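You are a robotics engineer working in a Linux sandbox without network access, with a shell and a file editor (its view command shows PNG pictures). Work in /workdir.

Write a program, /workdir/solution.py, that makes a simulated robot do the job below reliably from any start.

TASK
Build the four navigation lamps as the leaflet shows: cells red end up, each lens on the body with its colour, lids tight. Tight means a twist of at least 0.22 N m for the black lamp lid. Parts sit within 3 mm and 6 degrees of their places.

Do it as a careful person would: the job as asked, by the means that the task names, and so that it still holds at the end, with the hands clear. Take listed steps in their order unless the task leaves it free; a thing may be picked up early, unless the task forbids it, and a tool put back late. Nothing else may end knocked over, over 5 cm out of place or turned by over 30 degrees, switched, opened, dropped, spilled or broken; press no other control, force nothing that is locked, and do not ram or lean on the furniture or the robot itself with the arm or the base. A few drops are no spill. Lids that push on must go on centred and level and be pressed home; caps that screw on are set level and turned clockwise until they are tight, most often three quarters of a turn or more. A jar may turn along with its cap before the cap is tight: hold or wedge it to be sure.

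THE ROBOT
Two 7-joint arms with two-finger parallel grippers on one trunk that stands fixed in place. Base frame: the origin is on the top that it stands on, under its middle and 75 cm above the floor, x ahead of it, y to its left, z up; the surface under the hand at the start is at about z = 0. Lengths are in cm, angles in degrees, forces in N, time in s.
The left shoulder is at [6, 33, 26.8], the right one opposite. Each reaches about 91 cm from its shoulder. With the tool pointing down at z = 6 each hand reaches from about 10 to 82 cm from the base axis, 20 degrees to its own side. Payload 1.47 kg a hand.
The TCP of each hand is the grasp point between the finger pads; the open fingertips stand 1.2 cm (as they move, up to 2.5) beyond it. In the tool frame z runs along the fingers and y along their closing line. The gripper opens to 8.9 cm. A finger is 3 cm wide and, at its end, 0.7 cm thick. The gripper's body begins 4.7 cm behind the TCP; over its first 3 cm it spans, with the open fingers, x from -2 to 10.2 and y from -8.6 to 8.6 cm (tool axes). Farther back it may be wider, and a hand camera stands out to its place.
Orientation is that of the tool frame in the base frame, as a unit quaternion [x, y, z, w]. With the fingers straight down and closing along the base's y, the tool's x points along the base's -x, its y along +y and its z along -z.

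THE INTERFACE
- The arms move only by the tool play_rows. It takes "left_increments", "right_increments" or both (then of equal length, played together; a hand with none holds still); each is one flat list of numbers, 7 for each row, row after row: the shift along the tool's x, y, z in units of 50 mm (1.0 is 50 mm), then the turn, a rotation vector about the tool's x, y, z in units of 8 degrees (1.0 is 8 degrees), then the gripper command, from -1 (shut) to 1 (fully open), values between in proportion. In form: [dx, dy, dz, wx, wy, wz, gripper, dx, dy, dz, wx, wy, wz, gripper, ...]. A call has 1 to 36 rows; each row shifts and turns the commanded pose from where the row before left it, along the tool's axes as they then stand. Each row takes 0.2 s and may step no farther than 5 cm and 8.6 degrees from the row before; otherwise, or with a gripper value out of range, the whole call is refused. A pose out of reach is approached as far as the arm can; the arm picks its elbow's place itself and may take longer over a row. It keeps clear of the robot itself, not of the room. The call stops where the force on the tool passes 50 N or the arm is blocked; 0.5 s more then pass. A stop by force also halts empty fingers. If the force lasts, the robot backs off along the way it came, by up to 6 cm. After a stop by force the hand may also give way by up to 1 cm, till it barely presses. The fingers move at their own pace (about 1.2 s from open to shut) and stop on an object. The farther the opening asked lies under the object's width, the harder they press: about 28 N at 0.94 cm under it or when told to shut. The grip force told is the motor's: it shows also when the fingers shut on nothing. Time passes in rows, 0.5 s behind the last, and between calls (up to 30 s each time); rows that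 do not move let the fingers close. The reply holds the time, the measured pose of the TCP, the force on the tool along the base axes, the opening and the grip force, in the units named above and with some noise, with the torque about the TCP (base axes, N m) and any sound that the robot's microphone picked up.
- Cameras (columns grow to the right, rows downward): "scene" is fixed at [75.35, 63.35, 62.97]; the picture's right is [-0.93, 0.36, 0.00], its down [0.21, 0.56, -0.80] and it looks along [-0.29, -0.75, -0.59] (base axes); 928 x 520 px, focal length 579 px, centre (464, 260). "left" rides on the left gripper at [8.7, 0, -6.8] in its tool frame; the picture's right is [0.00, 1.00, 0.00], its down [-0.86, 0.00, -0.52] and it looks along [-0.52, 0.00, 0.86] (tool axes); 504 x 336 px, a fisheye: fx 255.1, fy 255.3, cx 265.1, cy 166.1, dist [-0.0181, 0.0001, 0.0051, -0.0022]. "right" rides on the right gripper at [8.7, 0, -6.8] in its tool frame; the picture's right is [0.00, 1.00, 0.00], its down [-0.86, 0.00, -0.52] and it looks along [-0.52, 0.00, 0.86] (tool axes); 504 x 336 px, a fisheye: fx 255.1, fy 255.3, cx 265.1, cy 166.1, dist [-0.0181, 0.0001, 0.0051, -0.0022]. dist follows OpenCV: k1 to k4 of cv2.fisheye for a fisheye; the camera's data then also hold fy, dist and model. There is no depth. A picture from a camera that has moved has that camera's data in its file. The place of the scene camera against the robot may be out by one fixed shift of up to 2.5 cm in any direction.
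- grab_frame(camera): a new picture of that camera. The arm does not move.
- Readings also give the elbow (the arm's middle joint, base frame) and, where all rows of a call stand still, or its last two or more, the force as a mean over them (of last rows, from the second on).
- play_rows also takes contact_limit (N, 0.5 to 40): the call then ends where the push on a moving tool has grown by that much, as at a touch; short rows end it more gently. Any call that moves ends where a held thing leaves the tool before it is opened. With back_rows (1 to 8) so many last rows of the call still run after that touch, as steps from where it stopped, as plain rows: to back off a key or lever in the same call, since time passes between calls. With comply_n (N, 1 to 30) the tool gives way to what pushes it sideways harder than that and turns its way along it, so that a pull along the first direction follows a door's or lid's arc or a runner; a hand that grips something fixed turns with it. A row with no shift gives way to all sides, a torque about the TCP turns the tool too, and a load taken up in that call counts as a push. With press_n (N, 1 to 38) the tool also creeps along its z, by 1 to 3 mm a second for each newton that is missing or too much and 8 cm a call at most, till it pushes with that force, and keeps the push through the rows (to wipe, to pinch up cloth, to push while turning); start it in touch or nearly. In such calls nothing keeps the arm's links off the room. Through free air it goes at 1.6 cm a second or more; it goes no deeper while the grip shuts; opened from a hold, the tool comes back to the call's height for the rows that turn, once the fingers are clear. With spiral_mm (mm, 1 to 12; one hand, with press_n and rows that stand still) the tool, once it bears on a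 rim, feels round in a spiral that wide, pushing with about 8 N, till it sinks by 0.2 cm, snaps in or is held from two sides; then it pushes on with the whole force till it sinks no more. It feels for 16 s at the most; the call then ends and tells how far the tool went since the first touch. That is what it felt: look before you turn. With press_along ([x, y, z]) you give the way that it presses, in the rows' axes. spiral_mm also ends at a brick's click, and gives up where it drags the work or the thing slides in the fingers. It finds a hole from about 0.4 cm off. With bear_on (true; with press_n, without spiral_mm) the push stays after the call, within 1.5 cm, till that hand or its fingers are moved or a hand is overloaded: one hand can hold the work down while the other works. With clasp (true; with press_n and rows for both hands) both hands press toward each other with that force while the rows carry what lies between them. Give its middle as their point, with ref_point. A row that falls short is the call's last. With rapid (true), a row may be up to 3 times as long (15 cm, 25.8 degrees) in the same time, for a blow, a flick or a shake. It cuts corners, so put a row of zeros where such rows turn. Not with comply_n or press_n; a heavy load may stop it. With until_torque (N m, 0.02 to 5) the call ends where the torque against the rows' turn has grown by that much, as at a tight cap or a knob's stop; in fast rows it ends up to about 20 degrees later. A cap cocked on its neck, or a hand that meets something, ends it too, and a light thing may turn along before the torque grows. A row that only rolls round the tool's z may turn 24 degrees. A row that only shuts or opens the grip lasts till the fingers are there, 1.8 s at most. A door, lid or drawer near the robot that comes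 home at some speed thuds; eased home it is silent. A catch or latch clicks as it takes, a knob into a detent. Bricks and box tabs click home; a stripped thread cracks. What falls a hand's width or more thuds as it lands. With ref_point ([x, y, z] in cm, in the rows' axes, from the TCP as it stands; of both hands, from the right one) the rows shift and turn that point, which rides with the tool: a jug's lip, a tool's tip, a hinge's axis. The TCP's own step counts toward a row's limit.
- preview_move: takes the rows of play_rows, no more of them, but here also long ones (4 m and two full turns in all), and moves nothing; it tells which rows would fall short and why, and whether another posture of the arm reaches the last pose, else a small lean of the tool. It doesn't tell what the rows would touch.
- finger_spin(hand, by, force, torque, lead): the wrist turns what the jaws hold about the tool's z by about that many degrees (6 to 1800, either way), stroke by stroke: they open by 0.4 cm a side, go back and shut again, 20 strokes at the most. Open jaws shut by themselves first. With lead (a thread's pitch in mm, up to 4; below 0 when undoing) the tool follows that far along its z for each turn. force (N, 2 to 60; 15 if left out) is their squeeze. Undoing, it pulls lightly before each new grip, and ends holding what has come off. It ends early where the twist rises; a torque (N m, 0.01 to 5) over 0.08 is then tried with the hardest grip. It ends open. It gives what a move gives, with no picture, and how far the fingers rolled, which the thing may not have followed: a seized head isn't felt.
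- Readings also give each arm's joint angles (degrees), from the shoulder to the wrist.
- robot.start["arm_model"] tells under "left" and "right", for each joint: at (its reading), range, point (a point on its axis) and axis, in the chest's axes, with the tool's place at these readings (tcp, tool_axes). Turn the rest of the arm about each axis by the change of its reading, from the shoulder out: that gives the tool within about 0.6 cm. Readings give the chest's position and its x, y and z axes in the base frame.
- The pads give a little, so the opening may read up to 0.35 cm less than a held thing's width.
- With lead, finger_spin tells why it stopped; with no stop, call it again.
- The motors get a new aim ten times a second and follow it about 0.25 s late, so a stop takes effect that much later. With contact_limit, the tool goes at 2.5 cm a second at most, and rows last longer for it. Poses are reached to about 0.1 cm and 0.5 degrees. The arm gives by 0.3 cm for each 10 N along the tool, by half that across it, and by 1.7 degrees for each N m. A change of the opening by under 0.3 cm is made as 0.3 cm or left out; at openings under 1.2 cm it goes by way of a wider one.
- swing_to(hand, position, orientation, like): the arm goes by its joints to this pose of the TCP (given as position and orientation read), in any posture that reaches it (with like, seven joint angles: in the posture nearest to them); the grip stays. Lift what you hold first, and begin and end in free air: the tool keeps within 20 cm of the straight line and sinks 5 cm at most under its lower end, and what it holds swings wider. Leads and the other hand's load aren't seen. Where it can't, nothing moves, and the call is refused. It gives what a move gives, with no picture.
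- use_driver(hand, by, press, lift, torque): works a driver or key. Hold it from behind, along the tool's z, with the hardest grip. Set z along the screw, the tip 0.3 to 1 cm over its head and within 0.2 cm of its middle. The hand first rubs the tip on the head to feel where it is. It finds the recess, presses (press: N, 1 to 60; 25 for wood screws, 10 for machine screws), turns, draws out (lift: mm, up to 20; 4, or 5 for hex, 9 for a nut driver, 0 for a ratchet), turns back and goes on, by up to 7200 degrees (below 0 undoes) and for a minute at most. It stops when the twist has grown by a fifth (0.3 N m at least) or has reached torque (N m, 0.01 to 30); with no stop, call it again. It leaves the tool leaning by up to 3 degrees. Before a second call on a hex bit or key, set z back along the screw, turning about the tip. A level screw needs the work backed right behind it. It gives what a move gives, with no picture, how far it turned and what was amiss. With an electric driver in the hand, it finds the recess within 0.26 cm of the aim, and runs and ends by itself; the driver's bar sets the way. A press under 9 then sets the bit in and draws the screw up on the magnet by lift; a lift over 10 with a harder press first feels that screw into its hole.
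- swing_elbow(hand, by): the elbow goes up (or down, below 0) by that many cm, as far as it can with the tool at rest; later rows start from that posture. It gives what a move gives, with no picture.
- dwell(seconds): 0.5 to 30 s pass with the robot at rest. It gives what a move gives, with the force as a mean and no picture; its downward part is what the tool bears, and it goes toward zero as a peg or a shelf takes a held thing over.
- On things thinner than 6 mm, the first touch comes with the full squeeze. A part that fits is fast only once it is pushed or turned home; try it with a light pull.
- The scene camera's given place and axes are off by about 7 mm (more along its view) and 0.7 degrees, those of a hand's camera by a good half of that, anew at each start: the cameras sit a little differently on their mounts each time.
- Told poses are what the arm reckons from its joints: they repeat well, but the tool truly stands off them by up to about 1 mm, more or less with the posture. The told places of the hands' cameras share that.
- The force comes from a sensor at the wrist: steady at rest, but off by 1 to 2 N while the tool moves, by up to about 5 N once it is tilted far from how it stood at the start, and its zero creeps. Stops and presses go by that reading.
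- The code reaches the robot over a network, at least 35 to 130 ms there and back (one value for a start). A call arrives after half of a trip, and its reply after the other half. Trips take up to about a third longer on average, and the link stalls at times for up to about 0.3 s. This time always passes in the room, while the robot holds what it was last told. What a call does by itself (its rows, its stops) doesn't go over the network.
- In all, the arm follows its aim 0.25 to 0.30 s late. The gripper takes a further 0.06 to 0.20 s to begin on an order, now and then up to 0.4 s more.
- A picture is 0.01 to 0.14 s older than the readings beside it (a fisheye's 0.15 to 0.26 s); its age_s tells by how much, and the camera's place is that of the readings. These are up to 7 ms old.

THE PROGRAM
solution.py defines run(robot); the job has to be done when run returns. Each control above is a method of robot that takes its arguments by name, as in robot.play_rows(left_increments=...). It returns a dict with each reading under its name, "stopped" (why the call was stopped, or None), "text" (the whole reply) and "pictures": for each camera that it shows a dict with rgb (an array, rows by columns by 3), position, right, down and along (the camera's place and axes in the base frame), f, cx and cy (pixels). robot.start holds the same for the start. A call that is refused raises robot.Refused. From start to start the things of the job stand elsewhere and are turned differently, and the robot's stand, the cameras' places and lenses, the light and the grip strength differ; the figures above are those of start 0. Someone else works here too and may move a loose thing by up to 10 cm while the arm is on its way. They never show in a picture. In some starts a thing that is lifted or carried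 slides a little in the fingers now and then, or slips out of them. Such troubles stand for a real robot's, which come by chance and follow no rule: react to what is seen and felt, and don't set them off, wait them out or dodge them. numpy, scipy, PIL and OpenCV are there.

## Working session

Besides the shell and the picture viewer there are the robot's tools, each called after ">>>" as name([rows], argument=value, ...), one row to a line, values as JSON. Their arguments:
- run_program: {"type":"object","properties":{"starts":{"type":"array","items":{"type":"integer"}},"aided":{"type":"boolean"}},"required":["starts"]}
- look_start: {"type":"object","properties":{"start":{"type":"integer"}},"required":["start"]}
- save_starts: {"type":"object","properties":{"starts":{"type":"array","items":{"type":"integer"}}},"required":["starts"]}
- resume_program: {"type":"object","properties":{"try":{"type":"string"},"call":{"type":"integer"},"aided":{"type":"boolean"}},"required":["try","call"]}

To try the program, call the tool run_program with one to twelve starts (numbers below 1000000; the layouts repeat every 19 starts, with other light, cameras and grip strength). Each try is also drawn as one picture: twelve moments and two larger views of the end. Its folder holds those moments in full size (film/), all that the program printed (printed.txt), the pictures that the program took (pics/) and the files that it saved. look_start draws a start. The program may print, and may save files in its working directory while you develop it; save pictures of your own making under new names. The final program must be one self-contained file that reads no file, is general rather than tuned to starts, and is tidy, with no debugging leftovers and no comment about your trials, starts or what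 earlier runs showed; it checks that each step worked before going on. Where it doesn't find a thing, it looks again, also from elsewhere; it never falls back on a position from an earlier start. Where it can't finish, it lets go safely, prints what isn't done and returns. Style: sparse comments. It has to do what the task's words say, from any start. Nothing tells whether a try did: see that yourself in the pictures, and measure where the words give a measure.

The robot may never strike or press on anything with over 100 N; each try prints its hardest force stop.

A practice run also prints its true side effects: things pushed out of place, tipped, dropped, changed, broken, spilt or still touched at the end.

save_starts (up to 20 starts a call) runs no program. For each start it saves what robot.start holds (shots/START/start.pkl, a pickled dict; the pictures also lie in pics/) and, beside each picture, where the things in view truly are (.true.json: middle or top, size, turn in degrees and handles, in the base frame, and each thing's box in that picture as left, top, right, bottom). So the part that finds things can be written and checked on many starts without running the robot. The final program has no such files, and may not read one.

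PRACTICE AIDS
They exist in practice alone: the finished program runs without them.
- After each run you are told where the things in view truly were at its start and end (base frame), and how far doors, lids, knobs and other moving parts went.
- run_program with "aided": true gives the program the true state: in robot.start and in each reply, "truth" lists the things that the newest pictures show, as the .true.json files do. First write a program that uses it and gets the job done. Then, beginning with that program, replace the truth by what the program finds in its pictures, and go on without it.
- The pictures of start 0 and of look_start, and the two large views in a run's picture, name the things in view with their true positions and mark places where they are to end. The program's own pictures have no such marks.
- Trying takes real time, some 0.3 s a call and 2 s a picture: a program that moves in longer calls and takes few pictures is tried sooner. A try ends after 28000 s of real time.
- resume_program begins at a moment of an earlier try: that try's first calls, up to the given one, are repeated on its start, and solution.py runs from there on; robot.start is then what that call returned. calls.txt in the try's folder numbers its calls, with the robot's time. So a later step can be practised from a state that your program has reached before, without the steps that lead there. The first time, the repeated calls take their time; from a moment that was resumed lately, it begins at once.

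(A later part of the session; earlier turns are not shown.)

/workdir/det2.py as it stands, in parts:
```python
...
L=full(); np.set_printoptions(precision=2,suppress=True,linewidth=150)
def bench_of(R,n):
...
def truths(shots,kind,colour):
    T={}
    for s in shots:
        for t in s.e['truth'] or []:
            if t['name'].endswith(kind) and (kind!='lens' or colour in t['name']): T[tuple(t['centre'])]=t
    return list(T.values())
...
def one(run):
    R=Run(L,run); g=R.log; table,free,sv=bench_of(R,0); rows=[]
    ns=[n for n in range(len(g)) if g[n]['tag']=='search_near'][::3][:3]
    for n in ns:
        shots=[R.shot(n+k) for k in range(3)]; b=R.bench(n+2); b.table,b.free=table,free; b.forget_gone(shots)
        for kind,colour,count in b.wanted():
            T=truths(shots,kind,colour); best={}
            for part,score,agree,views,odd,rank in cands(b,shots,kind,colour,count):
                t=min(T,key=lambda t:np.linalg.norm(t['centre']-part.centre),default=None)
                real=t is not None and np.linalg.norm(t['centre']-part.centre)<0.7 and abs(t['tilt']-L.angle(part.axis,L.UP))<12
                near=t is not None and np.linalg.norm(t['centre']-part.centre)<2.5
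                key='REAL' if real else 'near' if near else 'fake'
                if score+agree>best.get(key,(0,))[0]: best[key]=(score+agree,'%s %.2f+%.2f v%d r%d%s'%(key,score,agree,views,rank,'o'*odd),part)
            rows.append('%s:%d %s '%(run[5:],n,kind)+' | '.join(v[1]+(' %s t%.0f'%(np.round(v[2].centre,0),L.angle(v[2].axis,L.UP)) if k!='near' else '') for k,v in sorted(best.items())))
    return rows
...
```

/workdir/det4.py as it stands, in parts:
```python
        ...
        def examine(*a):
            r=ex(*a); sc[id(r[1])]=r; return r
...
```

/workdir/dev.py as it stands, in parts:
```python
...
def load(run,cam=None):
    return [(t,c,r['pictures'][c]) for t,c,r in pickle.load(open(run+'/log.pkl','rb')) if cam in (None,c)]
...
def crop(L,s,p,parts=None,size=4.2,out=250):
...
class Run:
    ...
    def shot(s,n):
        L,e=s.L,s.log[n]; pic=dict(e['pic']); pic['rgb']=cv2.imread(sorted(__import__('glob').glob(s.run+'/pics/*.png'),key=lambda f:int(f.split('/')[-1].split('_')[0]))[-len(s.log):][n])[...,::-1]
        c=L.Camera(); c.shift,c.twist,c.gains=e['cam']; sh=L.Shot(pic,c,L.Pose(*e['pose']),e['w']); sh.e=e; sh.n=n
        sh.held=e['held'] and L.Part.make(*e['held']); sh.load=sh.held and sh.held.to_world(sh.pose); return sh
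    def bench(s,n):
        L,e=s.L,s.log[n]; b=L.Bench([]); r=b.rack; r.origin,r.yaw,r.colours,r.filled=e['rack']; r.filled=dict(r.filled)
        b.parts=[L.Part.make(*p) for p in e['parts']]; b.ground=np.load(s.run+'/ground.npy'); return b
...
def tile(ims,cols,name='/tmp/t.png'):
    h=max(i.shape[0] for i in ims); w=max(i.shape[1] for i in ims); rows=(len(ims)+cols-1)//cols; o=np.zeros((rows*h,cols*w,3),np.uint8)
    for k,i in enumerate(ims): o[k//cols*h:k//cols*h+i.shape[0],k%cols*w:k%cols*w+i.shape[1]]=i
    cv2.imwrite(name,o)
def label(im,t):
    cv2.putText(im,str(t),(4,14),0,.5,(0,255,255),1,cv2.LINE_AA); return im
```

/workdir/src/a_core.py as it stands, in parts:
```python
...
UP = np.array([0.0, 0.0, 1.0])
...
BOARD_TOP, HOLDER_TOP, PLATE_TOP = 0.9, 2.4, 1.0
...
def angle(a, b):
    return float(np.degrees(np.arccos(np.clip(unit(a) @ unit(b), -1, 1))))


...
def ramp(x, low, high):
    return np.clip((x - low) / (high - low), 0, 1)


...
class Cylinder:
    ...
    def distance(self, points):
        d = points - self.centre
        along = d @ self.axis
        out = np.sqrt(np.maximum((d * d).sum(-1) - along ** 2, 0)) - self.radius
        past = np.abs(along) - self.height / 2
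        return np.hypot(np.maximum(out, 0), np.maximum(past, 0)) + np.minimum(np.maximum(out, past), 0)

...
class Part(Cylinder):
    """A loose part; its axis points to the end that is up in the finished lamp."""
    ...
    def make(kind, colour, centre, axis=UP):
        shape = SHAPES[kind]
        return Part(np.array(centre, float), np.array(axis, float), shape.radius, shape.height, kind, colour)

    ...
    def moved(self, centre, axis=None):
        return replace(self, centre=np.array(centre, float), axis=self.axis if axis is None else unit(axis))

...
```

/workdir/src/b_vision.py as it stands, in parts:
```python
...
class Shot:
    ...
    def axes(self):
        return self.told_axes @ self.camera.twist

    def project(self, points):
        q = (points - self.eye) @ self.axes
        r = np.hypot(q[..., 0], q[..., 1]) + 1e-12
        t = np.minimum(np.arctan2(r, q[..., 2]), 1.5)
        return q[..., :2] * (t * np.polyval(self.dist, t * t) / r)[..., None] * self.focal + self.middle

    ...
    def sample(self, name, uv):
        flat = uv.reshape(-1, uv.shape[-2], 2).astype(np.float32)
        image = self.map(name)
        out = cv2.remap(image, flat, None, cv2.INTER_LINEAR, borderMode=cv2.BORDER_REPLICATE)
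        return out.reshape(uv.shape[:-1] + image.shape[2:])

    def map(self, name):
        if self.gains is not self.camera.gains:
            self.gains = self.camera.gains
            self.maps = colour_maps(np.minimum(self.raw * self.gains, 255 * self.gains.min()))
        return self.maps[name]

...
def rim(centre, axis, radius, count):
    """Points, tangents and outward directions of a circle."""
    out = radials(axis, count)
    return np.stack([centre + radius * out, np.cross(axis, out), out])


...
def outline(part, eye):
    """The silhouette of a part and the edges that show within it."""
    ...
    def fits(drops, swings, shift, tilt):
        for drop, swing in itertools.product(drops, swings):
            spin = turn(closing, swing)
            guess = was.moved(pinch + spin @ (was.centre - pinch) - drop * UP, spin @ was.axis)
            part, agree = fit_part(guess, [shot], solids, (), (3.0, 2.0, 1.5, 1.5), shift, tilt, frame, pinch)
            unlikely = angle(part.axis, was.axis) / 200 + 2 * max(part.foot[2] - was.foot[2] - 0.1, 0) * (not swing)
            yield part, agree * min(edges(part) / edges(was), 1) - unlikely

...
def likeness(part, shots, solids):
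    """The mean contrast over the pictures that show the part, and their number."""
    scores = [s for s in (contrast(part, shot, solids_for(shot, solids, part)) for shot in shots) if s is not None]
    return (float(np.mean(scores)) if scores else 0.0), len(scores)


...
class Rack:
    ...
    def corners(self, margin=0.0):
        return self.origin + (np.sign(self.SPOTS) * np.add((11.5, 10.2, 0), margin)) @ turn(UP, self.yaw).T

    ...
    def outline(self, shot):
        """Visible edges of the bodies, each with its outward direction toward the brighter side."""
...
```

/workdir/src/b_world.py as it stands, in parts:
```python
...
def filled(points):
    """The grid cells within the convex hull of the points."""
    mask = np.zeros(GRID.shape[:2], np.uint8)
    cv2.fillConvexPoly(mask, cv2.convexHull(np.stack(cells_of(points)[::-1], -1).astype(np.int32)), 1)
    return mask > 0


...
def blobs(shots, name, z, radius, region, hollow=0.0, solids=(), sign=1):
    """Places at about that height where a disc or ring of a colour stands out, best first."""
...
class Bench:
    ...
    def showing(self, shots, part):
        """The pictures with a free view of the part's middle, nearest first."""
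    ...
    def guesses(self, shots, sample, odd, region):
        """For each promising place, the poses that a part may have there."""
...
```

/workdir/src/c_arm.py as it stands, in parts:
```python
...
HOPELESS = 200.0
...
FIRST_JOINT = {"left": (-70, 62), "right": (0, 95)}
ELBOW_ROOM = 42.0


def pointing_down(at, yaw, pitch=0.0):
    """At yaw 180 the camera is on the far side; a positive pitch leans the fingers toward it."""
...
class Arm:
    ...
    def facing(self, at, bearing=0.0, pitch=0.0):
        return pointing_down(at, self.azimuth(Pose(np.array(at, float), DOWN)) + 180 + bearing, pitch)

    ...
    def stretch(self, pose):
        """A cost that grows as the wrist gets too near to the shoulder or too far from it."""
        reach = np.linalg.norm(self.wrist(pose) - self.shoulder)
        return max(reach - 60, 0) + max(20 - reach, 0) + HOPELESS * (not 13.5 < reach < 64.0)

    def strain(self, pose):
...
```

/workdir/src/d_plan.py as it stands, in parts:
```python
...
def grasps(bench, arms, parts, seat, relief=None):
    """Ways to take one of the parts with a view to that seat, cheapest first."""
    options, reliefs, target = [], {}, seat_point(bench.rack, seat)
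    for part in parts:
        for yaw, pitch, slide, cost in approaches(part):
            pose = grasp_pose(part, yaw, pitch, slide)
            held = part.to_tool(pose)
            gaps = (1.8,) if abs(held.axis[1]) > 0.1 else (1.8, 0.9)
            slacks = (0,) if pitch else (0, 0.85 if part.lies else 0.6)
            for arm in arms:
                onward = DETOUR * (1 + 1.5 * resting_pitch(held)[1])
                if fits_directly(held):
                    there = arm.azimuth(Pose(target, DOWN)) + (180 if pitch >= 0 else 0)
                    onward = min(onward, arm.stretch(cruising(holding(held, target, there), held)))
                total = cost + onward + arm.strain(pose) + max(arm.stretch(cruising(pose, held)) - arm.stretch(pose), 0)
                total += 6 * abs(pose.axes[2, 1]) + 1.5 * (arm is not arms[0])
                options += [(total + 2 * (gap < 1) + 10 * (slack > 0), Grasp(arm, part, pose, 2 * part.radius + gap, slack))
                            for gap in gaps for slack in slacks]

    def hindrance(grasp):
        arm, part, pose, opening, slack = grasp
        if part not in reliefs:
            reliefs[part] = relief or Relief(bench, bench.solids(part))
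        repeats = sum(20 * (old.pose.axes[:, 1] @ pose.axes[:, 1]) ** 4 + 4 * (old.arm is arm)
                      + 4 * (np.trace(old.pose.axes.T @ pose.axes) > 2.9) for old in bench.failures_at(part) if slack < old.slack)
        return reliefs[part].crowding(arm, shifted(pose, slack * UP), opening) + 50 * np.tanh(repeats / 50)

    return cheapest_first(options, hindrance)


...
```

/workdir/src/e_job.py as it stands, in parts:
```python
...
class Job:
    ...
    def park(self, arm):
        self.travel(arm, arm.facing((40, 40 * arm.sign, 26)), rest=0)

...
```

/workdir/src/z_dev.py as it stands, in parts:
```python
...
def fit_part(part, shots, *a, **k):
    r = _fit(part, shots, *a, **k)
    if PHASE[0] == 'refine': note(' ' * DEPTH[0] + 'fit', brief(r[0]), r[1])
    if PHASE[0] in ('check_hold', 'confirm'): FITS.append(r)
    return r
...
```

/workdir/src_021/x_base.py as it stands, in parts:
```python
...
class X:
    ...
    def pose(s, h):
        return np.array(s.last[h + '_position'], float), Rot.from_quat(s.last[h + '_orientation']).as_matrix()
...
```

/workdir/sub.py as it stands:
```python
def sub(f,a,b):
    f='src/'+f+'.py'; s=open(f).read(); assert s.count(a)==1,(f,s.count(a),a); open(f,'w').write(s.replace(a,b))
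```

```bash
cd /workdir && sed -n 360,521p runs/024_start201/calls.txt | awk '{printf "%s:%s:%s ", $1,$2,substr($4,1,4)} END {print ""}'; echo; grep -n finger_spin runs/025_start201/calls.txt; sed -n 375,413p runs/025_start201/calls.txt | awk '{printf "%s:%s:%s ", $1,$2,substr($4,1,4)} END {print ""}'; ls runs/024_start201/pics | tail -32 | tr '\n' ' '
```

```text
360:567.1:play 361:568.5:play 362:568.6:grab 363:569.0:prev 364:572.4:play 365:572.5:grab 366:576.2:play 367:576.2:grab 368:579.5:play 369:579.6:grab 370:581.6:play 371:582.6:play 372:582.7:prev 373:584.3:play 374:586.0:swin 375:586.8:swin 376:590.8:play 377:590.9:grab 378:592.8:play 379:594.5:play 380:598.0:play 381:599.2:play 382:600.0:play 383:603.2:play 384:605.1:play 385:608.8:play 386:610.5:play 387:611.3:play 388:614.5:play 389:616.2:play 390:619.7:play 391:620.9:play 392:621.7:play 393:624.4:play 394:651.4:fing 395:652.2:play 396:653.6:play 397:653.7:grab 398:654.0:prev 399:656.7:play 400:656.8:grab 401:660.5:play 402:660.5:grab 403:663.8:play 404:663.9:grab 405:665.9:play 406:666.9:play 407:667.0:prev 408:671.7:play 409:671.8:grab 410:673.7:play 411:675.1:play 412:675.2:grab 413:676.4:play 414:677.8:play 415:679.7:play 416:682.9:play 417:684.1:play 418:685.0:play 419:688.0:play 420:690.0:play 421:693.5:play 422:694.9:play 423:695.7:play 424:699.0:play 425:700.7:play 426:704.2:play 427:706.1:play 428:706.9:play 429:709.5:play 430:735.8:fing 431:736.6:play 432:738.1:play 433:738.2:grab 434:738.4:prev 435:740.8:play 436:740.9:grab 437:744.6:play 438:744.7:grab 439:747.9:play 440:748.0:grab 441:750.0:play 442:751.0:play 443:751.1:prev 444:752.7:play 445:753.7:swin 446:754.9:swin 447:758.6:play 448:758.8:grab 449:760.7:play 450:762.2:play 451:762.3:grab 452:763.2:play 453:764.6:play 454:766.1:play 455:766.2:grab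 456:767.1:play 457:768.5:play 458:769.8:play 459:769.9:grab 460:770.8:play 461:772.2:play 462:773.8:play 463:773.8:grab 464:774.7:play 465:776.1:play 466:777.6:play 467:777.7:grab 468:778.5:play 469:780.0:play 470:781.9:play 471:785.1:play 472:786.6:play 473:787.4:play 474:790.4:play 475:792.1:play 476:795.8:play 477:797.5:play 478:798.3:play 479:801.5:play 480:803.4:play 481:807.0:play 482:808.6:play 483:809.4:play 484:812.1:play 485:839.2:fing 486:840.0:play 487:841.4:play 488:841.5:grab 489:841.7:prev 490:845.3:play 491:845.4:grab 492:849.1:play 493:849.2:grab 494:852.4:play 495:852.5:grab 496:854.5:play 497:855.5:play 498:855.6:prev 499:859.3:play 500:859.4:grab 501:861.3:play 502:863.0:play 503:866.5:play 504:867.7:play 505:868.6:play 506:871.6:play 507:873.3:play 508:876.8:play 509:878.0:play 510:878.9:play 511:882.1:play 512:884.0:play 513:887.5:play 514:888.5:play 515:889.3:play 516:892.1:play 517:919.0:fing 518:919.9:play 519:921.3:play 520:921.3:grab 521:924.2:play 

362:362 610.4 s finger_spin
394:394 682.7 s finger_spin
442:442 770.7 s finger_spin
477:477 855.8 s finger_spin
375:626.0:prev 376:630.7:play 377:630.8:grab 378:632.7:play 379:634.5:play 380:637.7:play 381:638.9:play 382:639.8:play 383:642.8:play 384:644.8:play 385:648.4:play 386:650.0:play 387:650.8:play 388:654.1:play 389:655.8:play 390:659.3:play 391:661.3:play 392:662.1:play 393:664.7:play 394:682.7:fing 395:683.5:play 396:684.9:play 397:685.0:grab 398:685.2:prev 399:689.5:play 400:689.5:grab 401:693.2:play 402:693.3:grab 403:696.6:play 404:696.7:grab 405:698.9:play 406:699.9:play 407:700.0:prev 408:701.7:play 409:703.0:swin 410:703.9:swin 411:705.1:swin 412:708.4:play 413:708.4:grab 
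482_left.json 482_left.png 485_left.json 485_left.png 487_left.json 487_left.png 489_left.json 489_left.png 497_left.json 497_left.png 500_left.json 500_left.png 504_left.json 504_left.png 508_left.json 508_left.png 512_left.json 512_left.png 517_left.json 517_left.png 539_left.json 539_left.png 542_left.json 542_left.png 544_left.json 544_left.png 546_left.json 546_left.png 551_left.json 551_left.png 572_left.json 572_left.png 
```

```bash
cd /workdir && sed -n 56,360p runs/024_start201/calls.txt | awk '{printf "%s%s:%s:%s", ($4=="preview_move"?"\n":" "), $1,$2,substr($4,1,2)} END {print ""}'; grep -l hardest runs/*/notes.txt | head
```

```text
 56:107.2:pl 57:107.3:gr 58:110.8:pl 59:110.9:gr 60:114.0:pl 61:114.0:gr 62:115.5:pl 63:116.5:pl
64:116.6:pr 65:119.7:pl 66:119.8:gr 67:123.7:pl 68:126.9:pl 69:128.1:pl 70:129.5:pl 71:129.6:gr 72:134.9:pl 73:135.0:gr 74:138.5:pl
75:138.6:pr 76:140.8:pl 77:140.9:gr 78:144.3:pl 79:144.5:gr 80:147.5:pl 81:147.6:gr 82:149.1:pl 83:150.1:pl
84:150.2:pr 85:153.8:pl 86:153.9:gr 87:158.0:pl 88:161.5:pl 89:162.7:pl 90:164.1:pl 91:164.2:gr 92:166.3:pl 93:166.3:gr
94:166.8:pr 95:169.3:pl 96:169.4:gr 97:172.9:pl 98:172.9:gr 99:176.2:pl 100:176.3:gr 101:177.8:pl 102:178.8:pl
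103:178.9:pr 104:182.5:pl 105:182.6:gr 106:186.7:pl 107:190.2:pl 108:191.2:pl 109:192.6:pl 110:192.7:gr
111:193.2:pr 112:194.6:pl 113:195.7:sw 114:196.9:sw 115:199.8:pl 116:199.8:gr 117:203.3:pl 118:203.4:gr 119:206.5:pl 120:206.6:gr 121:208.0:pl 122:209.0:pl
123:209.1:pr 124:213.2:pl 125:213.3:gr 126:217.4:pl 127:220.9:pl 128:222.1:pl 129:223.5:pl 130:223.6:gr
131:224.0:pr 132:226.6:pl 133:226.7:gr 134:230.2:pl 135:230.3:gr 136:233.3:pl 137:233.4:gr 138:234.9:pl 139:235.9:pl
140:236.0:pr 141:239.6:pl 142:239.7:gr 143:243.8:pl 144:247.2:pl 145:248.4:pl 146:249.8:pl 147:249.9:gr
148:250.2:pr 149:252.7:pl 150:252.8:gr 151:256.3:pl 152:256.3:gr 153:259.4:pl 154:259.5:gr 155:260.9:pl 156:262.0:pl
157:262.1:pr 158:266.3:pl 159:266.4:gr 160:270.5:pl 161:273.8:pl 162:275.1:pl 163:276.5:pl 164:276.6:gr
165:276.8:pr 166:280.1:pl 167:280.2:gr 168:283.7:pl 169:283.8:gr 170:286.8:pl 171:286.9:gr 172:288.4:pl 173:289.4:pl
174:289.5:pr 175:293.8:pl 176:293.8:gr 177:297.9:pl 178:301.2:pl 179:302.6:pl 180:304.0:pl 181:304.1:gr
182:304.3:pr 183:306.5:pl 184:306.6:gr 185:310.1:pl 186:310.2:gr 187:313.5:pl 188:313.5:gr 189:315.0:pl 190:316.0:pl
191:316.1:pr 192:319.7:pl 193:319.8:gr 194:323.9:pl 195:327.4:pl 196:328.4:pl 197:329.8:pl 198:329.9:gr
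199:330.3:pr 200:332.9:pl 201:333.0:gr 202:336.7:pl 203:336.8:gr 204:340.0:pl 205:340.1:gr 206:341.6:pl 207:342.6:pl
208:342.7:pr 209:346.1:pl 210:346.2:gr 211:348.1:pl 212:352.0:pl 213:353.2:pl 214:354.6:pl 215:354.6:gr
216:355.0:pr 217:357.9:pl 218:358.0:gr 219:361.7:pl 220:361.8:gr 221:365.0:pl 222:365.1:gr 223:367.1:pl 224:368.1:pl
225:368.2:pr 226:370.7:pl 227:370.7:gr 228:372.6:pl 229:376.4:pl 230:377.4:pl 231:378.8:pl 232:378.9:gr
233:379.2:pr 234:383.0:pl 235:383.1:gr 236:386.8:pl 237:386.9:gr 238:389.9:pl 239:390.8:pl
240:391.1:pr 241:393.9:pl 242:393.9:gr 243:397.6:pl 244:397.7:gr 245:400.8:pl 246:400.8:gr 247:402.3:pl 248:403.3:pl
249:403.4:pr 250:407.1:pl 251:407.1:gr 252:409.0:pl 253:412.4:pl 254:413.6:pl 255:415.1:pl 256:415.2:gr
257:415.4:pr 258:418.8:pl 259:418.9:gr 260:422.6:pl 261:422.6:gr 262:425.7:pl 263:425.8:gr 264:427.2:pl 265:428.2:pl
266:428.3:pr 267:431.8:pl 268:431.9:gr 269:433.7:pl 270:437.5:pl 271:438.7:pl 272:440.1:pl 273:440.2:gr
274:440.4:pr 275:443.8:pl 276:443.9:gr 277:446.7:pl 278:447.5:pl 279:448.4:sw 280:449.8:pl 281:449.9:gr
282:450.1:pr 283:452.8:pl 284:452.9:gr 285:455.7:pl 286:455.8:gr
287:456.0:pr 288:458.9:pl 289:458.9:gr 290:462.4:pl 291:462.7:gr 292:463.8:pl 293:464.6:pl 294:469.4:pl
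295:469.5:pr 296:472.1:pl 297:472.2:gr 298:476.1:pl 299:476.2:gr 300:479.6:pl 301:479.8:gr 302:481.7:pl 303:482.7:pl
304:482.9:pr 305:486.1:pl 306:486.2:gr 307:490.1:pl 308:491.8:pl 309:493.0:pl 310:494.5:pl 311:494.6:gr
312:494.8:pr 313:497.4:pl 314:497.5:gr 315:501.0:pl 316:501.1:gr 317:504.5:pl 318:504.6:gr 319:506.6:pl 320:507.6:pl
321:507.7:pr 322:510.1:pl 323:510.3:gr 324:514.1:pl 325:515.5:pl 326:516.7:pl 327:518.1:pl 328:518.2:gr
329:518.4:pr 330:521.1:pl 331:521.1:gr 332:524.6:pl 333:524.7:gr 334:528.4:pl 335:528.5:gr 336:530.5:pl 337:531.6:pl
338:531.8:pr 339:535.0:pl 340:535.1:gr 341:538.9:pl 342:540.6:pl 343:541.9:pl 344:543.3:pl 345:543.4:gr
346:543.7:pr 347:546.3:pl 348:546.4:gr 349:549.9:pl 350:550.0:gr 351:553.6:pl 352:553.7:gr 353:556.1:pl 354:557.2:pl
355:557.3:pr 356:560.2:pl 357:560.2:gr 358:564.2:pl 359:565.9:pl 360:567.1:pl
runs/016_start1/notes.txt
runs/017_start10/notes.txt
runs/021_start27/notes.txt
runs/021_start28/notes.txt
```

```bash
cd /workdir && cat > solution.py <<'E'
def run(robot):
    s = robot.start
    print('\n'.join(l for l in s['text'].split('\n') if not l.startswith(('truth', 'chest')))[:1500])
    import numpy as np, cv2
    for c in ('scene', 'left'):
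        robot.grab_frame(camera=c)
E
python - <<'E'
import glob,json,re
fs=sorted(glob.glob('runs/024_start201/pics/*.json'),key=lambda f:int(f.split('/')[-1].split('_')[0]))
calls=[l.split() for l in open('runs/024_start201/calls.txt')]
g=[int(c[0]) for c in calls if c[3]=='grab_frame']
fs=fs[-len(g):]
for c,f in zip(g,fs):
    if 270<c<305: print(c,f,json.load(open(f))['position'])
E
```

```text
273 runs/024_start201/pics/312_right.json [51.81, 3.22, 18.69]
276 runs/024_start201/pics/315_right.json [34.16, 36.59, 23.24]
281 runs/024_start201/pics/321_right.json [38.38, 37.09, 23.32]
284 runs/024_start201/pics/324_right.json [33.71, 36.84, 23.32]
286 runs/024_start201/pics/326_right.json [38.84, 36.93, 20.17]
289 runs/024_start201/pics/329_right.json [36.31, 35.78, 22.69]
291 runs/024_start201/pics/331_right.json [39.03, 36.96, 20.12]
297 runs/024_start201/pics/338_left.json [46.49, 34.88, 20.53]
299 runs/024_start201/pics/340_left.json [45.46, 25.69, 17.48]
301 runs/024_start201/pics/342_left.json [45.55, 25.71, 12.06]
```

>>> resume_program(try="024_start201", call=277)

```text
start 201: the program ran to its end; ended at 447 s after 2 calls; force stops 1, the hardest at 50 N; side effects: none; picture: runs/026_start201/film.png
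truly, at the start (base frame, cm): lamp rack middle [50.5, 2.3, 5.5], turned 89.0 degrees; blue cell middle [64.1, -29.5, 2.5], turned 125.0 degrees; blue cell middle [55.0, -26.5, 3.4], turned 90.0 degrees; blue cell middle [55.0, -21.5, 3.4], turned 90.0 degrees; blue cell middle [55.0, -16.5, 3.4], turned 90.0 degrees; blue cell middle [50.0, -31.5, 3.4], turned 90.0 degrees; blue cell middle [50.0, -26.5, 3.4], turned 90.0 degrees; blue cell middle [50.0, -21.5, 3.4], turned 90.0 degrees; blue cell middle [50.0, -16.5, 3.4], turned 90.0 degrees; white led ring middle [44.2, -29.0, 1.6], turned 90.0 degrees; white led ring middle [44.2, -19.0, 1.6], turned 90.0 degrees; white led ring middle [29.9, -34.2, 0.7], turned -30.0 degrees; white led ring middle [26.4, -27.2, 0.7], turned 42.0 degrees; yellow lens middle [46.5, 30.0, 3.2], turned 90.0 degrees; white lens middle [33.2, 18.1, 2.8], turned 146.0 degrees; red lens middle [38.0, 30.0, 3.2], turned 90.0 degrees
truly, at the end (base frame, cm): lamp rack middle [50.5, 2.3, 5.5], turned 89.0 degrees; blue cell middle [45.0, -2.5, 4.5], turned -145.0 degrees; blue cell middle [55.1, 7.1, 4.5], turned 164.0 degrees; blue cell middle [55.0, -2.6, 4.5], turned 180.0 degrees; blue cell middle [45.1, 9.5, 4.5], turned 165.0 degrees; blue cell middle [55.1, 9.4, 4.5], turned 44.0 degrees; white led ring middle [55.1, 8.2, 7.7], turned 120.0 degrees; white led ring middle [55.0, -3.8, 7.7], turned 105.0 degrees; white led ring middle [45.0, -3.6, 7.7], turned 16.0 degrees; white led ring middle [45.1, 8.4, 7.7], turned 72.0 degrees; yellow lens middle [46.5, 30.0, 3.2], turned 90.0 degrees; white lens middle [33.2, 18.1, 2.8], turned 146.0 degrees; red lens middle [38.0, 30.0, 3.2], turned 90.0 degrees; green lens middle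 [46.5, 21.2, 3.2], turned 90.0 degrees; black lamp lid middle [37.3, 46.8, 1.0], turned 173.0 degrees; black lamp lid middle [46.5, 38.8, 1.9], turned 90.0 degrees
time_s: 446.7
left_position: [40.67, 39.84, 25.52]
left_orientation: [0.994, 0.109, 0.009, -0.001]
left_contact_force: [-0.3, 0.0, 0.2]
left_mean force: [25.97, -2.94, -20.11]
left_wrist_torque: [0.0, -0.02, -0.01]
left_gripper_width: 2.68
left_grip_force: 0.2
left_joint angles: [-7.3, -24.5, -3.3, 136.3, -1.6, 67.2, 2.7]
left_elbow: [-1.41, 32.39, 55.58]
right_position: [35.75, 31.44, 13.16]
right_orientation: [0.832, 0.536, 0.132, -0.046]
right_contact_force: [0.4, -0.9, -0.1]
right_mean force: [-24.8, 5.21, 19.14]
right_wrist_torque: [0.1, 0.05, 0.02]
right_gripper_width: 6.96
right_grip_force: 0.0
right_joint angles: [54.8, 43.1, 16.1, 77.3, -20.2, 46.6, 11.8]
right_elbow: [18.49, -12.82, 44.8]
right joints allow a turn about the tool's z of: [190.0, -200.0]
stops so far: 1, the hardest at 50 N
stopped in row 11 (left hand): the force on the tool passed its limit at 50 N (the readings are from after the stop); the commanded pose is now the measured one
```

```bash
cd /workdir && ls runs/026_start201/pics; grep -n ">take\|>fill" runs/025_start201/notes.txt | cut -c1-170 | awk 'NR%1==0' | grep -A1 "lens\|cell" | grep take | cut -c1-150
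```

```text
318_scene.json
318_scene.png
319_left.json
319_left.png
67: >take ((left cell[50.05, -16.49, 3.33]/[-0.011, -0.008, 1.0] P[50.01, -16.52, 7.32] y135 l1 3.16 0))
107: >take ((right cell[50.05, -21.52, 3.37]/[-0.011, -0.003, 1.0] P[50.01, -21.53, 7.36] y-165 l1 3.16 0))
146: >take ((right cell[55.06, -16.47, 3.36]/[-0.011, -0.008, 1.0] P[55.02, -16.5, 7.34] y-165 l1 3.16 0))
185: >take ((right cell[50.03, -31.55, 3.35]/[-0.002, 0.006, 1.0] P[50.02, -31.53, 7.33] y180 l0 3.16 0))
224: >take ((right cell[55.03, -26.54, 3.35]/[-0.002, 0.005, 1.0] P[55.02, -26.52, 7.34] y180 l0 3.16 0))
263: >take ((right cell[50.02, -26.55, 3.34]/[0.003, 0.009, 1.0] P[50.03, -26.51, 7.32] y-165 l1 3.16 0))
305: >take ((right cell[64.16, -29.5, 2.46]/[-0.013, -0.013, 1.0] P[64.1, -29.55, 6.44] y180 l1 3.16 0))
344: >take ((right cell[55.07, -21.56, 3.37]/[-0.012, 0.012, 1.0] P[55.02, -21.51, 7.36] y-165 l1 3.16 0))
540: >take ((left red lens[38.06, 29.91, 3.28]/[0.007, 0.002, 1.0] P[38.07, 29.92, 5.42] y180 l0 6.96 0))
579: >take ((left green lens[46.52, 21.15, 3.29]/[-0.004, -0.004, 1.0] P[46.51, 21.14, 5.43] y165 l0 6.96 0))
618: >take ((left yellow lens[46.54, 29.94, 3.27]/[0.001, 0.005, 1.0] P[46.54, 29.95, 5.4] y180 l0 6.96 0))
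657: >take ((left white lens[33.24, 18.05, 2.93]/[-0.214, -0.091, 0.973] P[32.78, 17.86, 5.01] y-165 l13 6.96 0))
```

View /workdir/runs/026_start201/film.png

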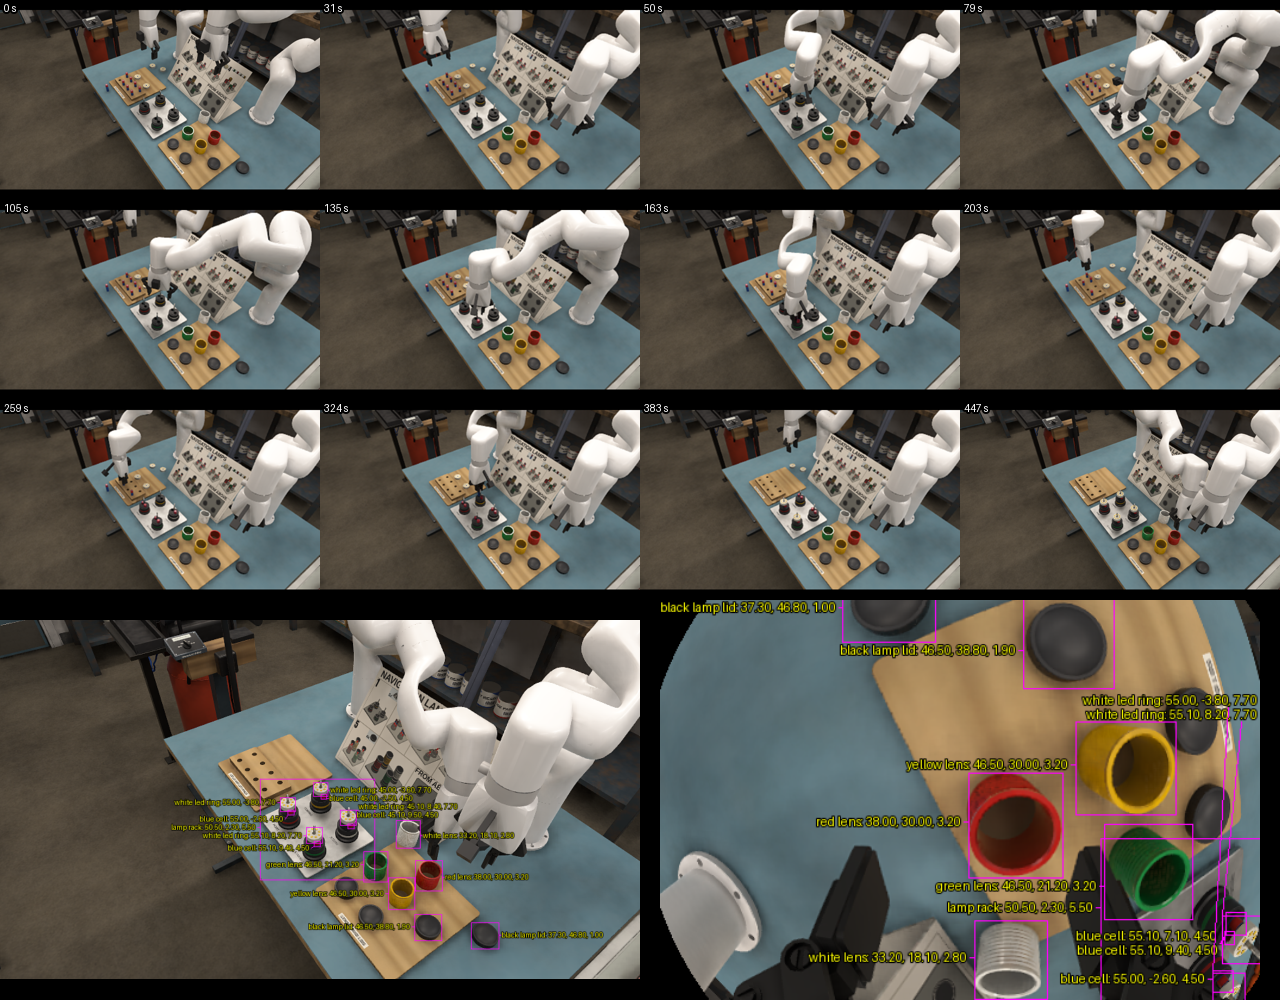

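```bash
cd /workdir && python - <<'E'
from sub import sub
sub('c_arm','ELBOW_ROOM = 42.0\n','ELBOW_ROOM = 42.0\n# Where the left hand waits (the right one opposite), and how far the working hand must stay from there.\nWAITING, HAND_ROOM = np.array([32.0, 42.0, 27.0]), 23.0\n')
sub('c_arm','''        """A cost that grows as the wrist gets too near to the shoulder or too far from it."""
        reach = np.linalg.norm(self.wrist(pose) - self.shoulder)
        return max(reach - 60, 0) + max(20 - reach, 0) + HOPELESS * (not 13.5 < reach < 64.0)
''','''        """A cost that grows as the wrist gets too near to the shoulder or too far from it, or nears the other hand."""
        wrist, other = self.wrist(pose), WAITING * (1, -self.sign, 1)
        reach = np.linalg.norm(wrist - self.shoulder)
        gap = min(np.linalg.norm((point - other)[:2]) for point in (pose.at, wrist))
        return (max(reach - 60, 0) + max(20 - reach, 0) + max(HAND_ROOM + 4 - gap, 0)
                + HOPELESS * (not 13.5 < reach < 64.0 or gap < HAND_ROOM))
''')
sub('d_plan','total += 6 * abs(pose.axes[2, 1]) + 1.5 * (arm is not arms[0])','total += 6 * abs(pose.axes[2, 1]) + 1.5 * (arm is not arms[0]) + max(-arm.sign * pose.at[1], 0) / 6')
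sub('e_job','arm.facing((40, 40 * arm.sign, 26))','arm.facing(WAITING * (1, arm.sign, 1))')
E
cat plan_t.py; cat det2.py | head -30
```

```text
from det2 import *
import time,types
st=pickle.load(open('shots/0/start.pkl','rb'))
def job_of(run):
    R=Run(L,run); table,free,sv=bench_of(R,0); b=R.bench(len(sv)); b.table,b.free=table,free
    job=L.Job(types.SimpleNamespace(start=st)); job.bench=b; job.rack=b.rack; return job
def one(run):
    job=job_of(run); b=job.bench; t=time.process_time(); o=[]
    for kind in L.SHAPES:
        for seat in job.seats(kind):
            for k in range(4):
                col=b.rack.colours[seat[1]] if kind=='lens' else None
                P=[p for p in b.parts if p.kind==kind and col in (None,p.colour)]
                c,g=next(L.grasps(b,job.arms,P,seat),(None,None))
                if g is None: return run+' '.join(o)+' NO GRASP '+kind
                a=g.arm
                if a is not job.arms[0]: job.arms.reverse()
                a.aim=g.pose; a.held=g.part.to_tool(g.pose); b.parts.remove(g.part)
                y=next(L.seatings(b,a,seat),None)
                if c>6 or g.slack: o.append('%s%s%.0f'%(kind[:2],a.side[0].upper(),c)+('/%.0f'%L.lean_of(a.held) if abs(L.lean_of(a.held))>1 else '')+'S'*(g.slack>0))
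                if y is not None: b.rack.filled[seat]=g.part.colour; a.held=None; break
                p=next(L.resting_places(b,a,job.arms,seat)); q=a.held.to_world(p); b.parts.append(q); a.held=None; o.append('->(%.0f,%.0f,%s)'%(*q.centre[:2],'up' if q.axis[2]>.7 else '%.0f'%np.degrees(np.arctan2(q.axis[1],q.axis[0]))))
    return '%s L%d %.0fs '%(run[5:],int(run.split('start')[1])%19,time.process_time()-t)+' '.join(o)
if __name__=='__main__':
    for r in Pool(2).map(one,[r for a in sys.argv[1:] for r in sorted(glob.glob('runs/%s_*'%a))]): print(r)
import sys,glob; from dev import *
from multiprocessing import Pool
L=full(); np.set_printoptions(precision=2,suppress=True,linewidth=150)
def bench_of(R,n):
    g=R.log; sh=[]
    cams={}
    for k in range(len(g)):
        if g[k]['tag']!='survey': break
        cams[g[k]['side']]=g[k]['cam']
    last={e['side']:e['cam'] for e in g[:k+3]}
    for e in g[k:]: last[e['side']]=e['cam']
    for i in range(k):
        s=R.shot(i); s.camera.shift,s.camera.twist,s.camera.gains=last[g[i]['side']]; sh.append(s)
    b=R.bench(k); b.bases=[np.array([6,33,0]),np.array([6,-33,0])]; gr=b.ground.copy(); b.map_ground(sh); b.ground=gr
    return b.table,b.free,sh
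def truths(shots,kind,colour):
    T={}
    for s in shots:
        for t in s.e['truth'] or []:
            if t['name'].endswith(kind) and (kind!='lens' or colour in t['name']): T[tuple(t['centre'])]=t
    return list(T.values())
def cands(b,shots,kind,colour,count,region=True):
    solids=b.solids(); out=[]
    for odd in (False,True):
      for places in b.guesses(shots,L.Part.make(kind,colour,(0,0,0)),odd,region):
        for rank,poses in enumerate(places[:count+6]):
            near=b.showing(shots,poses[0])[:6]
            guess=max(poses,key=lambda g:L.likeness(g,near[:3],solids)[0])
            part,agree=L.locate(guess,near,solids); score,views=L.likeness(part,near,solids)
            if views>=1 and -0.5<part.centre[2]-part.drop<3: out.append((part,score,agree,views,odd,rank))
```

```bash
cd /workdir && (timeout 550 python plan_t.py 017 020 | sort -t L -k2 -n | cut -c1-200) ; cat > ring_t.py <<'E'
from det2 import *
ims=[]
for run in ('023_start35','023_start19'):
    R=Run(L,run); g=R.log
    ns=[n for n in range(len(g)) if g[n]['tag']=='search_near'][-3:]
    for n in ns:
        s=R.shot(n); T=[t for t in truths([R.shot(k) for k in ns],'ring','white') if t['centre'][2]<4 and np.linalg.norm(t['centre'][:2]-R.bench(n).rack.origin[:2])<14]
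        if n==ns[0]: print(run,ns,T,R.bench(n).rack.origin,R.bench(n).rack.yaw)
        p=L.Part.make('ring','white',T[0]['centre'])
        ims.append(label(crop(L,s,p,[],4.5,210),n)); raw=s.raw
        for m in ('led',):
            mp=s.map(m); s.raw=np.repeat(mp[...,None],3,2)*255; ims.append(crop(L,s,p,[],4.5,210)); s.raw=raw
tile(ims,6)
E
python ring_t.py
```

```text
020_start19 L0 5s 
020_start20 L1 5s ceR9
020_start21 L2 5s 
017_start3 L3 5s 
017_start4 L4 5s 
017_start5 L5 5s 
020_start43 L5 5s ceL9
017_start6 L6 6s ceR8 ->(44,-8,up)
017_start7 L7 5s liL12 ->(54,12,up)
020_start26 L7 5s liL12 ->(50,12,up)
017_start8 L8 7s ceR12 ->(48,-4,up) ceR9 liL12 ->(50,16,up) liL14/12 ->(62,16,up)
017_start9 L9 5s 
017_start10 L10 6s ceL10 ceR30/142 ->(54,-36,-0) ceR12/55 ->(56,-34,up)
020_start29 L10 6s ceL10 ceR30/142 ->(54,-36,-0) ceR12/55 ->(56,-34,up)
020_start48 L10 6s ceL10 ceR30/142 ->(54,-36,-0) ceR12/55 ->(56,-34,up)
017_start11 L11 5s 
017_start12 L12 6s liL12 ->(50,12,up)
017_start13 L13 6s ceR30/90 ->(36,-12,90) ceR12/55 ->(38,-10,up)
020_start32 L13 6s ceR30/90 ->(36,-12,90) ceR12/55 ->(38,-10,up)
020_start33 L14 5s 
020_start34 L15 5s 
017_start16 L16 5s 
020_start36 L17 5s liR7
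020_start37 L18 5s 
023_start35 [79, 80, 81] [{'name': 'white led ring', 'centre': [53.9, -11.4, 2.3], 'size': [3.8, 3.8, 1.3], 'yaw': 117.0, 'tilt': 13, 'foot_top_z': [1.0, 3.5]}] [ 50.57 -12.92  -0.1 ] 88.01686285319221
023_start19 [91, 92, 93] [{'name': 'white led ring', 'centre': [41.4, -6.3, 1.9], 'size': [3.8, 3.8, 1.3], 'yaw': 33.0, 'tilt': 0, 'foot_top_z': [1.2, 2.5]}] [49.45 -6.62 -0.02] 0.9963968839790563
```

View /tmp/t.png

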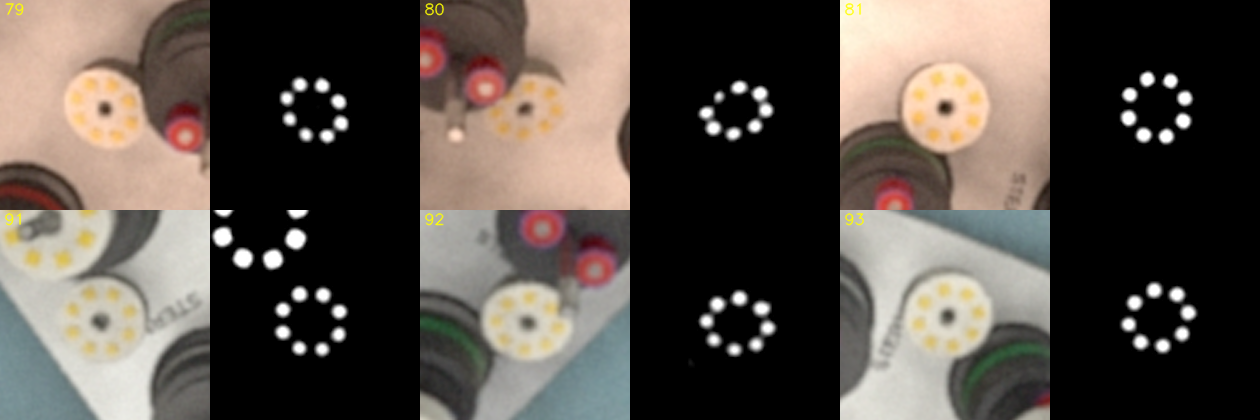

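```bash
cd /workdir && python - <<'E'
from sub import sub
sub('a_core','BOARD_TOP, HOLDER_TOP, PLATE_TOP = 0.9, 2.4, 1.0','BOARD_TOP, HOLDER_TOP, PLATE_TOP = 0.9, 2.4, 1.2')
sub('b_vision','''def looks_like_top(part, shot, face):
    """How much a face looks like the top, from 0 to 1: a ring has its LEDs there, a lid has its hole below."""
    circle = shot.project(rim(face, part.axis, 1.25, 40)[0])[None]
    if part.kind == "ring":
        return ramp(shot.sample("led", circle).mean(), 0.05, 0.3)
    middle = shot.sample("value", shot.project(rim(face, part.axis, 0.2, 8)[0])[None])
    return ramp(middle.min() / (np.median(shot.sample("value", circle)) + 1), 0.5, 0.8)
''','''def circle_on(shot, name, face, axis, radius):
    return shot.sample(name, shot.project(rim(face, axis, radius, 40)[0])[None])


def shows_hole(shot, face, axis):
    """How clearly a face has a lone dark spot in its middle, from 0 to 1."""
    middle, around = (circle_on(shot, "value", face, axis, radius) for radius in (0.2, 0.85))
    return 1 - ramp(middle.min() / (np.percentile(around, 15) + 1), 0.5, 0.8)


def looks_like_top(part, shot, face):
    """How much a face looks like the top, from 0 to 1: a ring has its LEDs there, a lid has its hole below."""
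    if part.kind == "ring":
        return ramp(circle_on(shot, "led", face, part.axis, 1.25).mean(), 0.05, 0.3)
    return 1 - shows_hole(shot, face, part.axis)
''')
sub('b_vision','''        match = looks_like_top(part, shot, part.top) if part.axis @ view > 0 else 1 - looks_like_top(part, shot, part.foot)
        score += 0.4 * (match - 0.6)
''','''        face = part.top if part.axis @ view > 0 else part.foot
        top = looks_like_top(part, shot, face)
        score += 0.4 * ((top if part.axis @ view > 0 else 1 - top) - 0.6)
        if part.kind == "ring":
            # It is as white as the plate: there its hole and LEDs have to stand in for its outline.
            score += 0.6 * float(np.mean(inside * outside)) * (0.6 * shows_hole(shot, face, part.axis) + 0.4 * top)
''')
sub('b_vision','''    fits = [fit_part(rough, shots, solids, fine=(3.0, 2.0, 1.5))]
''','''    fits = [fit_part(rough, shots, solids, fine=(3.0, 2.0, 1.5))]
    if guess.kind == "ring" and fits[0][1] < 0.8:
        fits.append(fit_part(guess, shots, solids, fine=(4.0, 3.0, 2.0, 1.5), tilt=3.0))
        if fits[1][1] > fits[0][1]:
            fits.reverse()
            rough = fits[0][0]
''')
sub('b_world','''                looks += [(name, 3.3, 0, 0.3, [UP]), (name, radius + 0.6, 0, 0, lying)]
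        for name, z, hollow, offset, axes in looks:
            spots = blobs(shots, name, z, radius, self.free & region, hollow, self.solids() if odd else ())[0]
            clear = np.min([solid.distance(spots) for solid in self.solids()], 0) > 0.1
            yield [[sample.moved(spot - offset * axis, axis) for axis in axes] for spot in spots[clear]]
''','''                looks += [(name, 3.3, 0, 0.3, [UP]), (name, radius + 0.6, 0, 0, lying)]
        hiding = self.solids() if odd else ()
        found = [(blobs(shots, name, z, radius, self.free & region, hollow, hiding)[0], offset, axes)
                 for name, z, hollow, offset, axes in looks]
        if sample.kind == "ring":
            plate = filled(self.rack.corners()) & region
            found.append((blobs(shots, "value", PLATE_TOP + 1.4, 0.3, plate, 0, self.solids(), -1)[0], half, [UP]))
            found.append((blobs(shots, "led", PLATE_TOP + 1.5, 1.5, plate, 0.9, self.solids())[0], half, [UP]))
        for spots, offset, axes in found:
            clear = np.min([solid.distance(spots) for solid in self.solids()], 0) > 0.1
            yield [[sample.moved(spot - offset * axis, axis) for axis in axes] for spot in spots[clear]]
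''')
E
cat > ring_t.py <<'E'
from det2 import *
for run in ('023_start35','023_start19'):
    R=Run(L,run); g=R.log; table,free,sv=bench_of(R,0)
    ns=[n for n in range(len(g)) if g[n]['tag']=='search_near'][-3:]
    sets=[ns,[n for n in range(len(g)) if g[n]['tag']=='search_all'][:14]]
    for ns in sets:
        shots=[R.shot(n) for n in ns]; b=R.bench(ns[-1]); b.table,b.free=table,free
        print(run,ns,[(t['centre'],t['tilt']) for t in truths(shots,'ring','white') if t['centre'][2]<4 and np.linalg.norm(t['centre'][:2]-b.rack.origin[:2])<14])
        solids=b.solids()
        for k,places in enumerate(b.guesses(shots,L.Part.make('ring','white',(0,0,0)),False,True)):
            for poses in places[:5]:
                near=b.showing(shots,poses[0])[:6]; sc,p=b.examine(poses[0],near,solids)
                print('  ',k,poses[0].centre,'->',p.centre,'%.0f'%L.angle(p.axis,L.UP),'%.2f'%sc,'like %.2f %d'%L.likeness(p,near,solids))
E
python ring_t.py
```

```text
023_start35 [79, 80, 81] [([53.9, -11.4, 2.3], 13)]
   0 [ 28.  -40.5   1.1] -> [ 28.  -40.5   1.1] 0 0.00 like 0.00 0
   0 [ 32.  -31.    1.1] -> [ 32.  -31.    1.1] 0 0.00 like 0.00 0
   0 [ 16.5 -31.5   1.1] -> [ 16.5 -31.5   1.1] 0 0.00 like 0.00 0
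   0 [60.  -4.   1.1] -> [60.06 -3.39  0.29] 167 1.08 like 0.80 3
   0 [ 49.  -22.    1.1] -> [ 49.46 -21.41   1.77] 175 1.10 like 0.73 2
   1 [ 44.5 -23.    2. ] -> [ 44.5 -23.    2. ] 0 0.00 like 0.00 0
   1 [ 54.  -11.5   2. ] -> [ 54.02 -11.27   2.09] 15 1.60 like 0.75 3
   1 [ 43.  -21.5   2. ] -> [ 43.  -21.5   2. ] 0 0.00 like 0.00 0
   1 [ 57. -22.   2.] -> [ 57. -22.   2.] 0 0.00 like 0.00 0
   1 [ 45.5 -21.5   2. ] -> [ 45.5 -21.5   2. ] 0 0.00 like 0.00 0
   2 [ 54.  -11.5   2.1] -> [ 54.02 -11.27   2.09] 15 1.59 like 0.75 3
023_start35 [97, 98, 99, 100, 101, 102, 103, 104, 105, 106, 107, 108, 109, 110] [([53.9, -11.4, 2.3], 13)]
   0 [60.  -4.   1.1] -> [59.76 -3.79  0.82] 162 1.08 like 0.76 6
   0 [ 59.5 -22.5   1.1] -> [ 59.2  -22.56   0.83] 176 1.01 like 0.77 5
   0 [29.  13.5  1.1] -> [28.37 13.22  0.74] 163 0.99 like 0.62 6
   0 [ 59.5 -16.5   1.1] -> [ 59.43 -16.6    0.79] 165 0.95 like 0.73 6
   0 [ 48.5 -22.5   1.1] -> [ 48.47 -22.5    0.48] 173 0.99 like 0.72 6
   1 [ 54.  -11.5   2. ] -> [ 53.99 -11.31   2.12] 14 1.63 like 0.92 4
   1 [ 40.5 -10.    2. ] -> [ 42.53 -10.26   0.79] 162 0.81 like 0.61 5
   1 [42. -1.  2.] -> [41.18  0.32  0.06] 166 0.40 like 0.16 3
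   1 [41.5 -5.   2. ] -> [42.71 -3.32  0.3 ] 165 1.28 like 0.84 3
   1 [ 40.  -21.5   2. ] -> [ 42.11 -22.32   0.37] 172 1.17 like 0.82 4
   2 [ 54.  -11.5   2.1] -> [ 53.99 -11.31   2.12] 13 1.63 like 0.93 4
023_start19 [91, 92, 93] [([41.4, -6.3, 1.9], 0)]
   0 [15.5 23.5  1.1] -> [15.5 23.5  1.1] 0 0.00 like 0.00 0
   0 [ 40.  -15.    1.1] -> [ 40.13 -14.97   0.81] 168 1.15 like 0.83 2
   0 [ 59.  -15.    1.1] -> [ 59.18 -14.61   0.97] 168 1.28 like 0.93 2
   0 [40.   2.   1.1] -> [39.91  2.05  0.89] 171 1.09 like 0.79 2
   0 [59.  -4.5  1.1] -> [59.23 -4.33  0.65] 166 1.04 like 0.76 2
   1 [ 58.5 -11.5   2. ] -> [ 58.5 -11.5   2. ] 0 0.00 like 0.00 0
   1 [59.  3.  2.] -> [59.  3.  2.] 0 0.00 like 0.00 0
   1 [42.  1.  2.] -> [42.  1.  2.] 0 0.00 like 0.00 0
   1 [58.5 -0.5  2. ] -> [58.5 -0.5  2. ] 0 0.00 like 0.00 0
   1 [41.5 -6.5  2. ] -> [41.29 -6.35  1.88] 1 1.77 like 0.96 3
   2 [41.5 -6.5  2.1] -> [41.29 -6.35  1.89] 1 1.77 like 0.96 3
023_start19 [94, 95, 96, 97, 98, 99, 100, 101, 102, 103, 104, 105, 106, 107] [([41.4, -6.3, 1.9], 0)]
   0 [ 59.5 -14.5   1.1] -> [ 59.15 -14.53   0.5 ] 174 1.13 like 0.77 4
   0 [59.   2.5  1.1] -> [58.83  2.39  1.07] 158 1.09 like 0.76 6
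   0 [27.5 13.   1.1] -> [26.65 12.76  0.83] 155 1.01 like 0.64 6
   0 [ 47.5 -15.    1.1] -> [ 47.6  -14.57   1.2 ] 159 0.97 like 0.73 6
   0 [ 28.  -26.    1.1] -> [ 27.48 -25.96   1.15] 164 1.15 like 0.76 6
   1 [41.5 -6.5  2. ] -> [41.33 -6.29  1.94] 2 1.41 like 0.63 4
   1 [43.5 -6.   2. ] -> [43.19 -6.78  1.83] 160 0.81 like 0.43 5
   1 [ 61. -13.   2.] -> [ 59.18 -13.74   0.11] 166 1.10 like 0.73 4
   1 [39.  -5.5  2. ] -> [39.93 -4.96  0.86] 171 1.11 like 0.59 3
   1 [61. -9.  2.] -> [60.7  -8.98  1.56] 178 0.61 like 0.38 5
   2 [41.5 -6.5  2.1] -> [41.34 -6.29  1.95] 2 1.41 like 0.63 4
```

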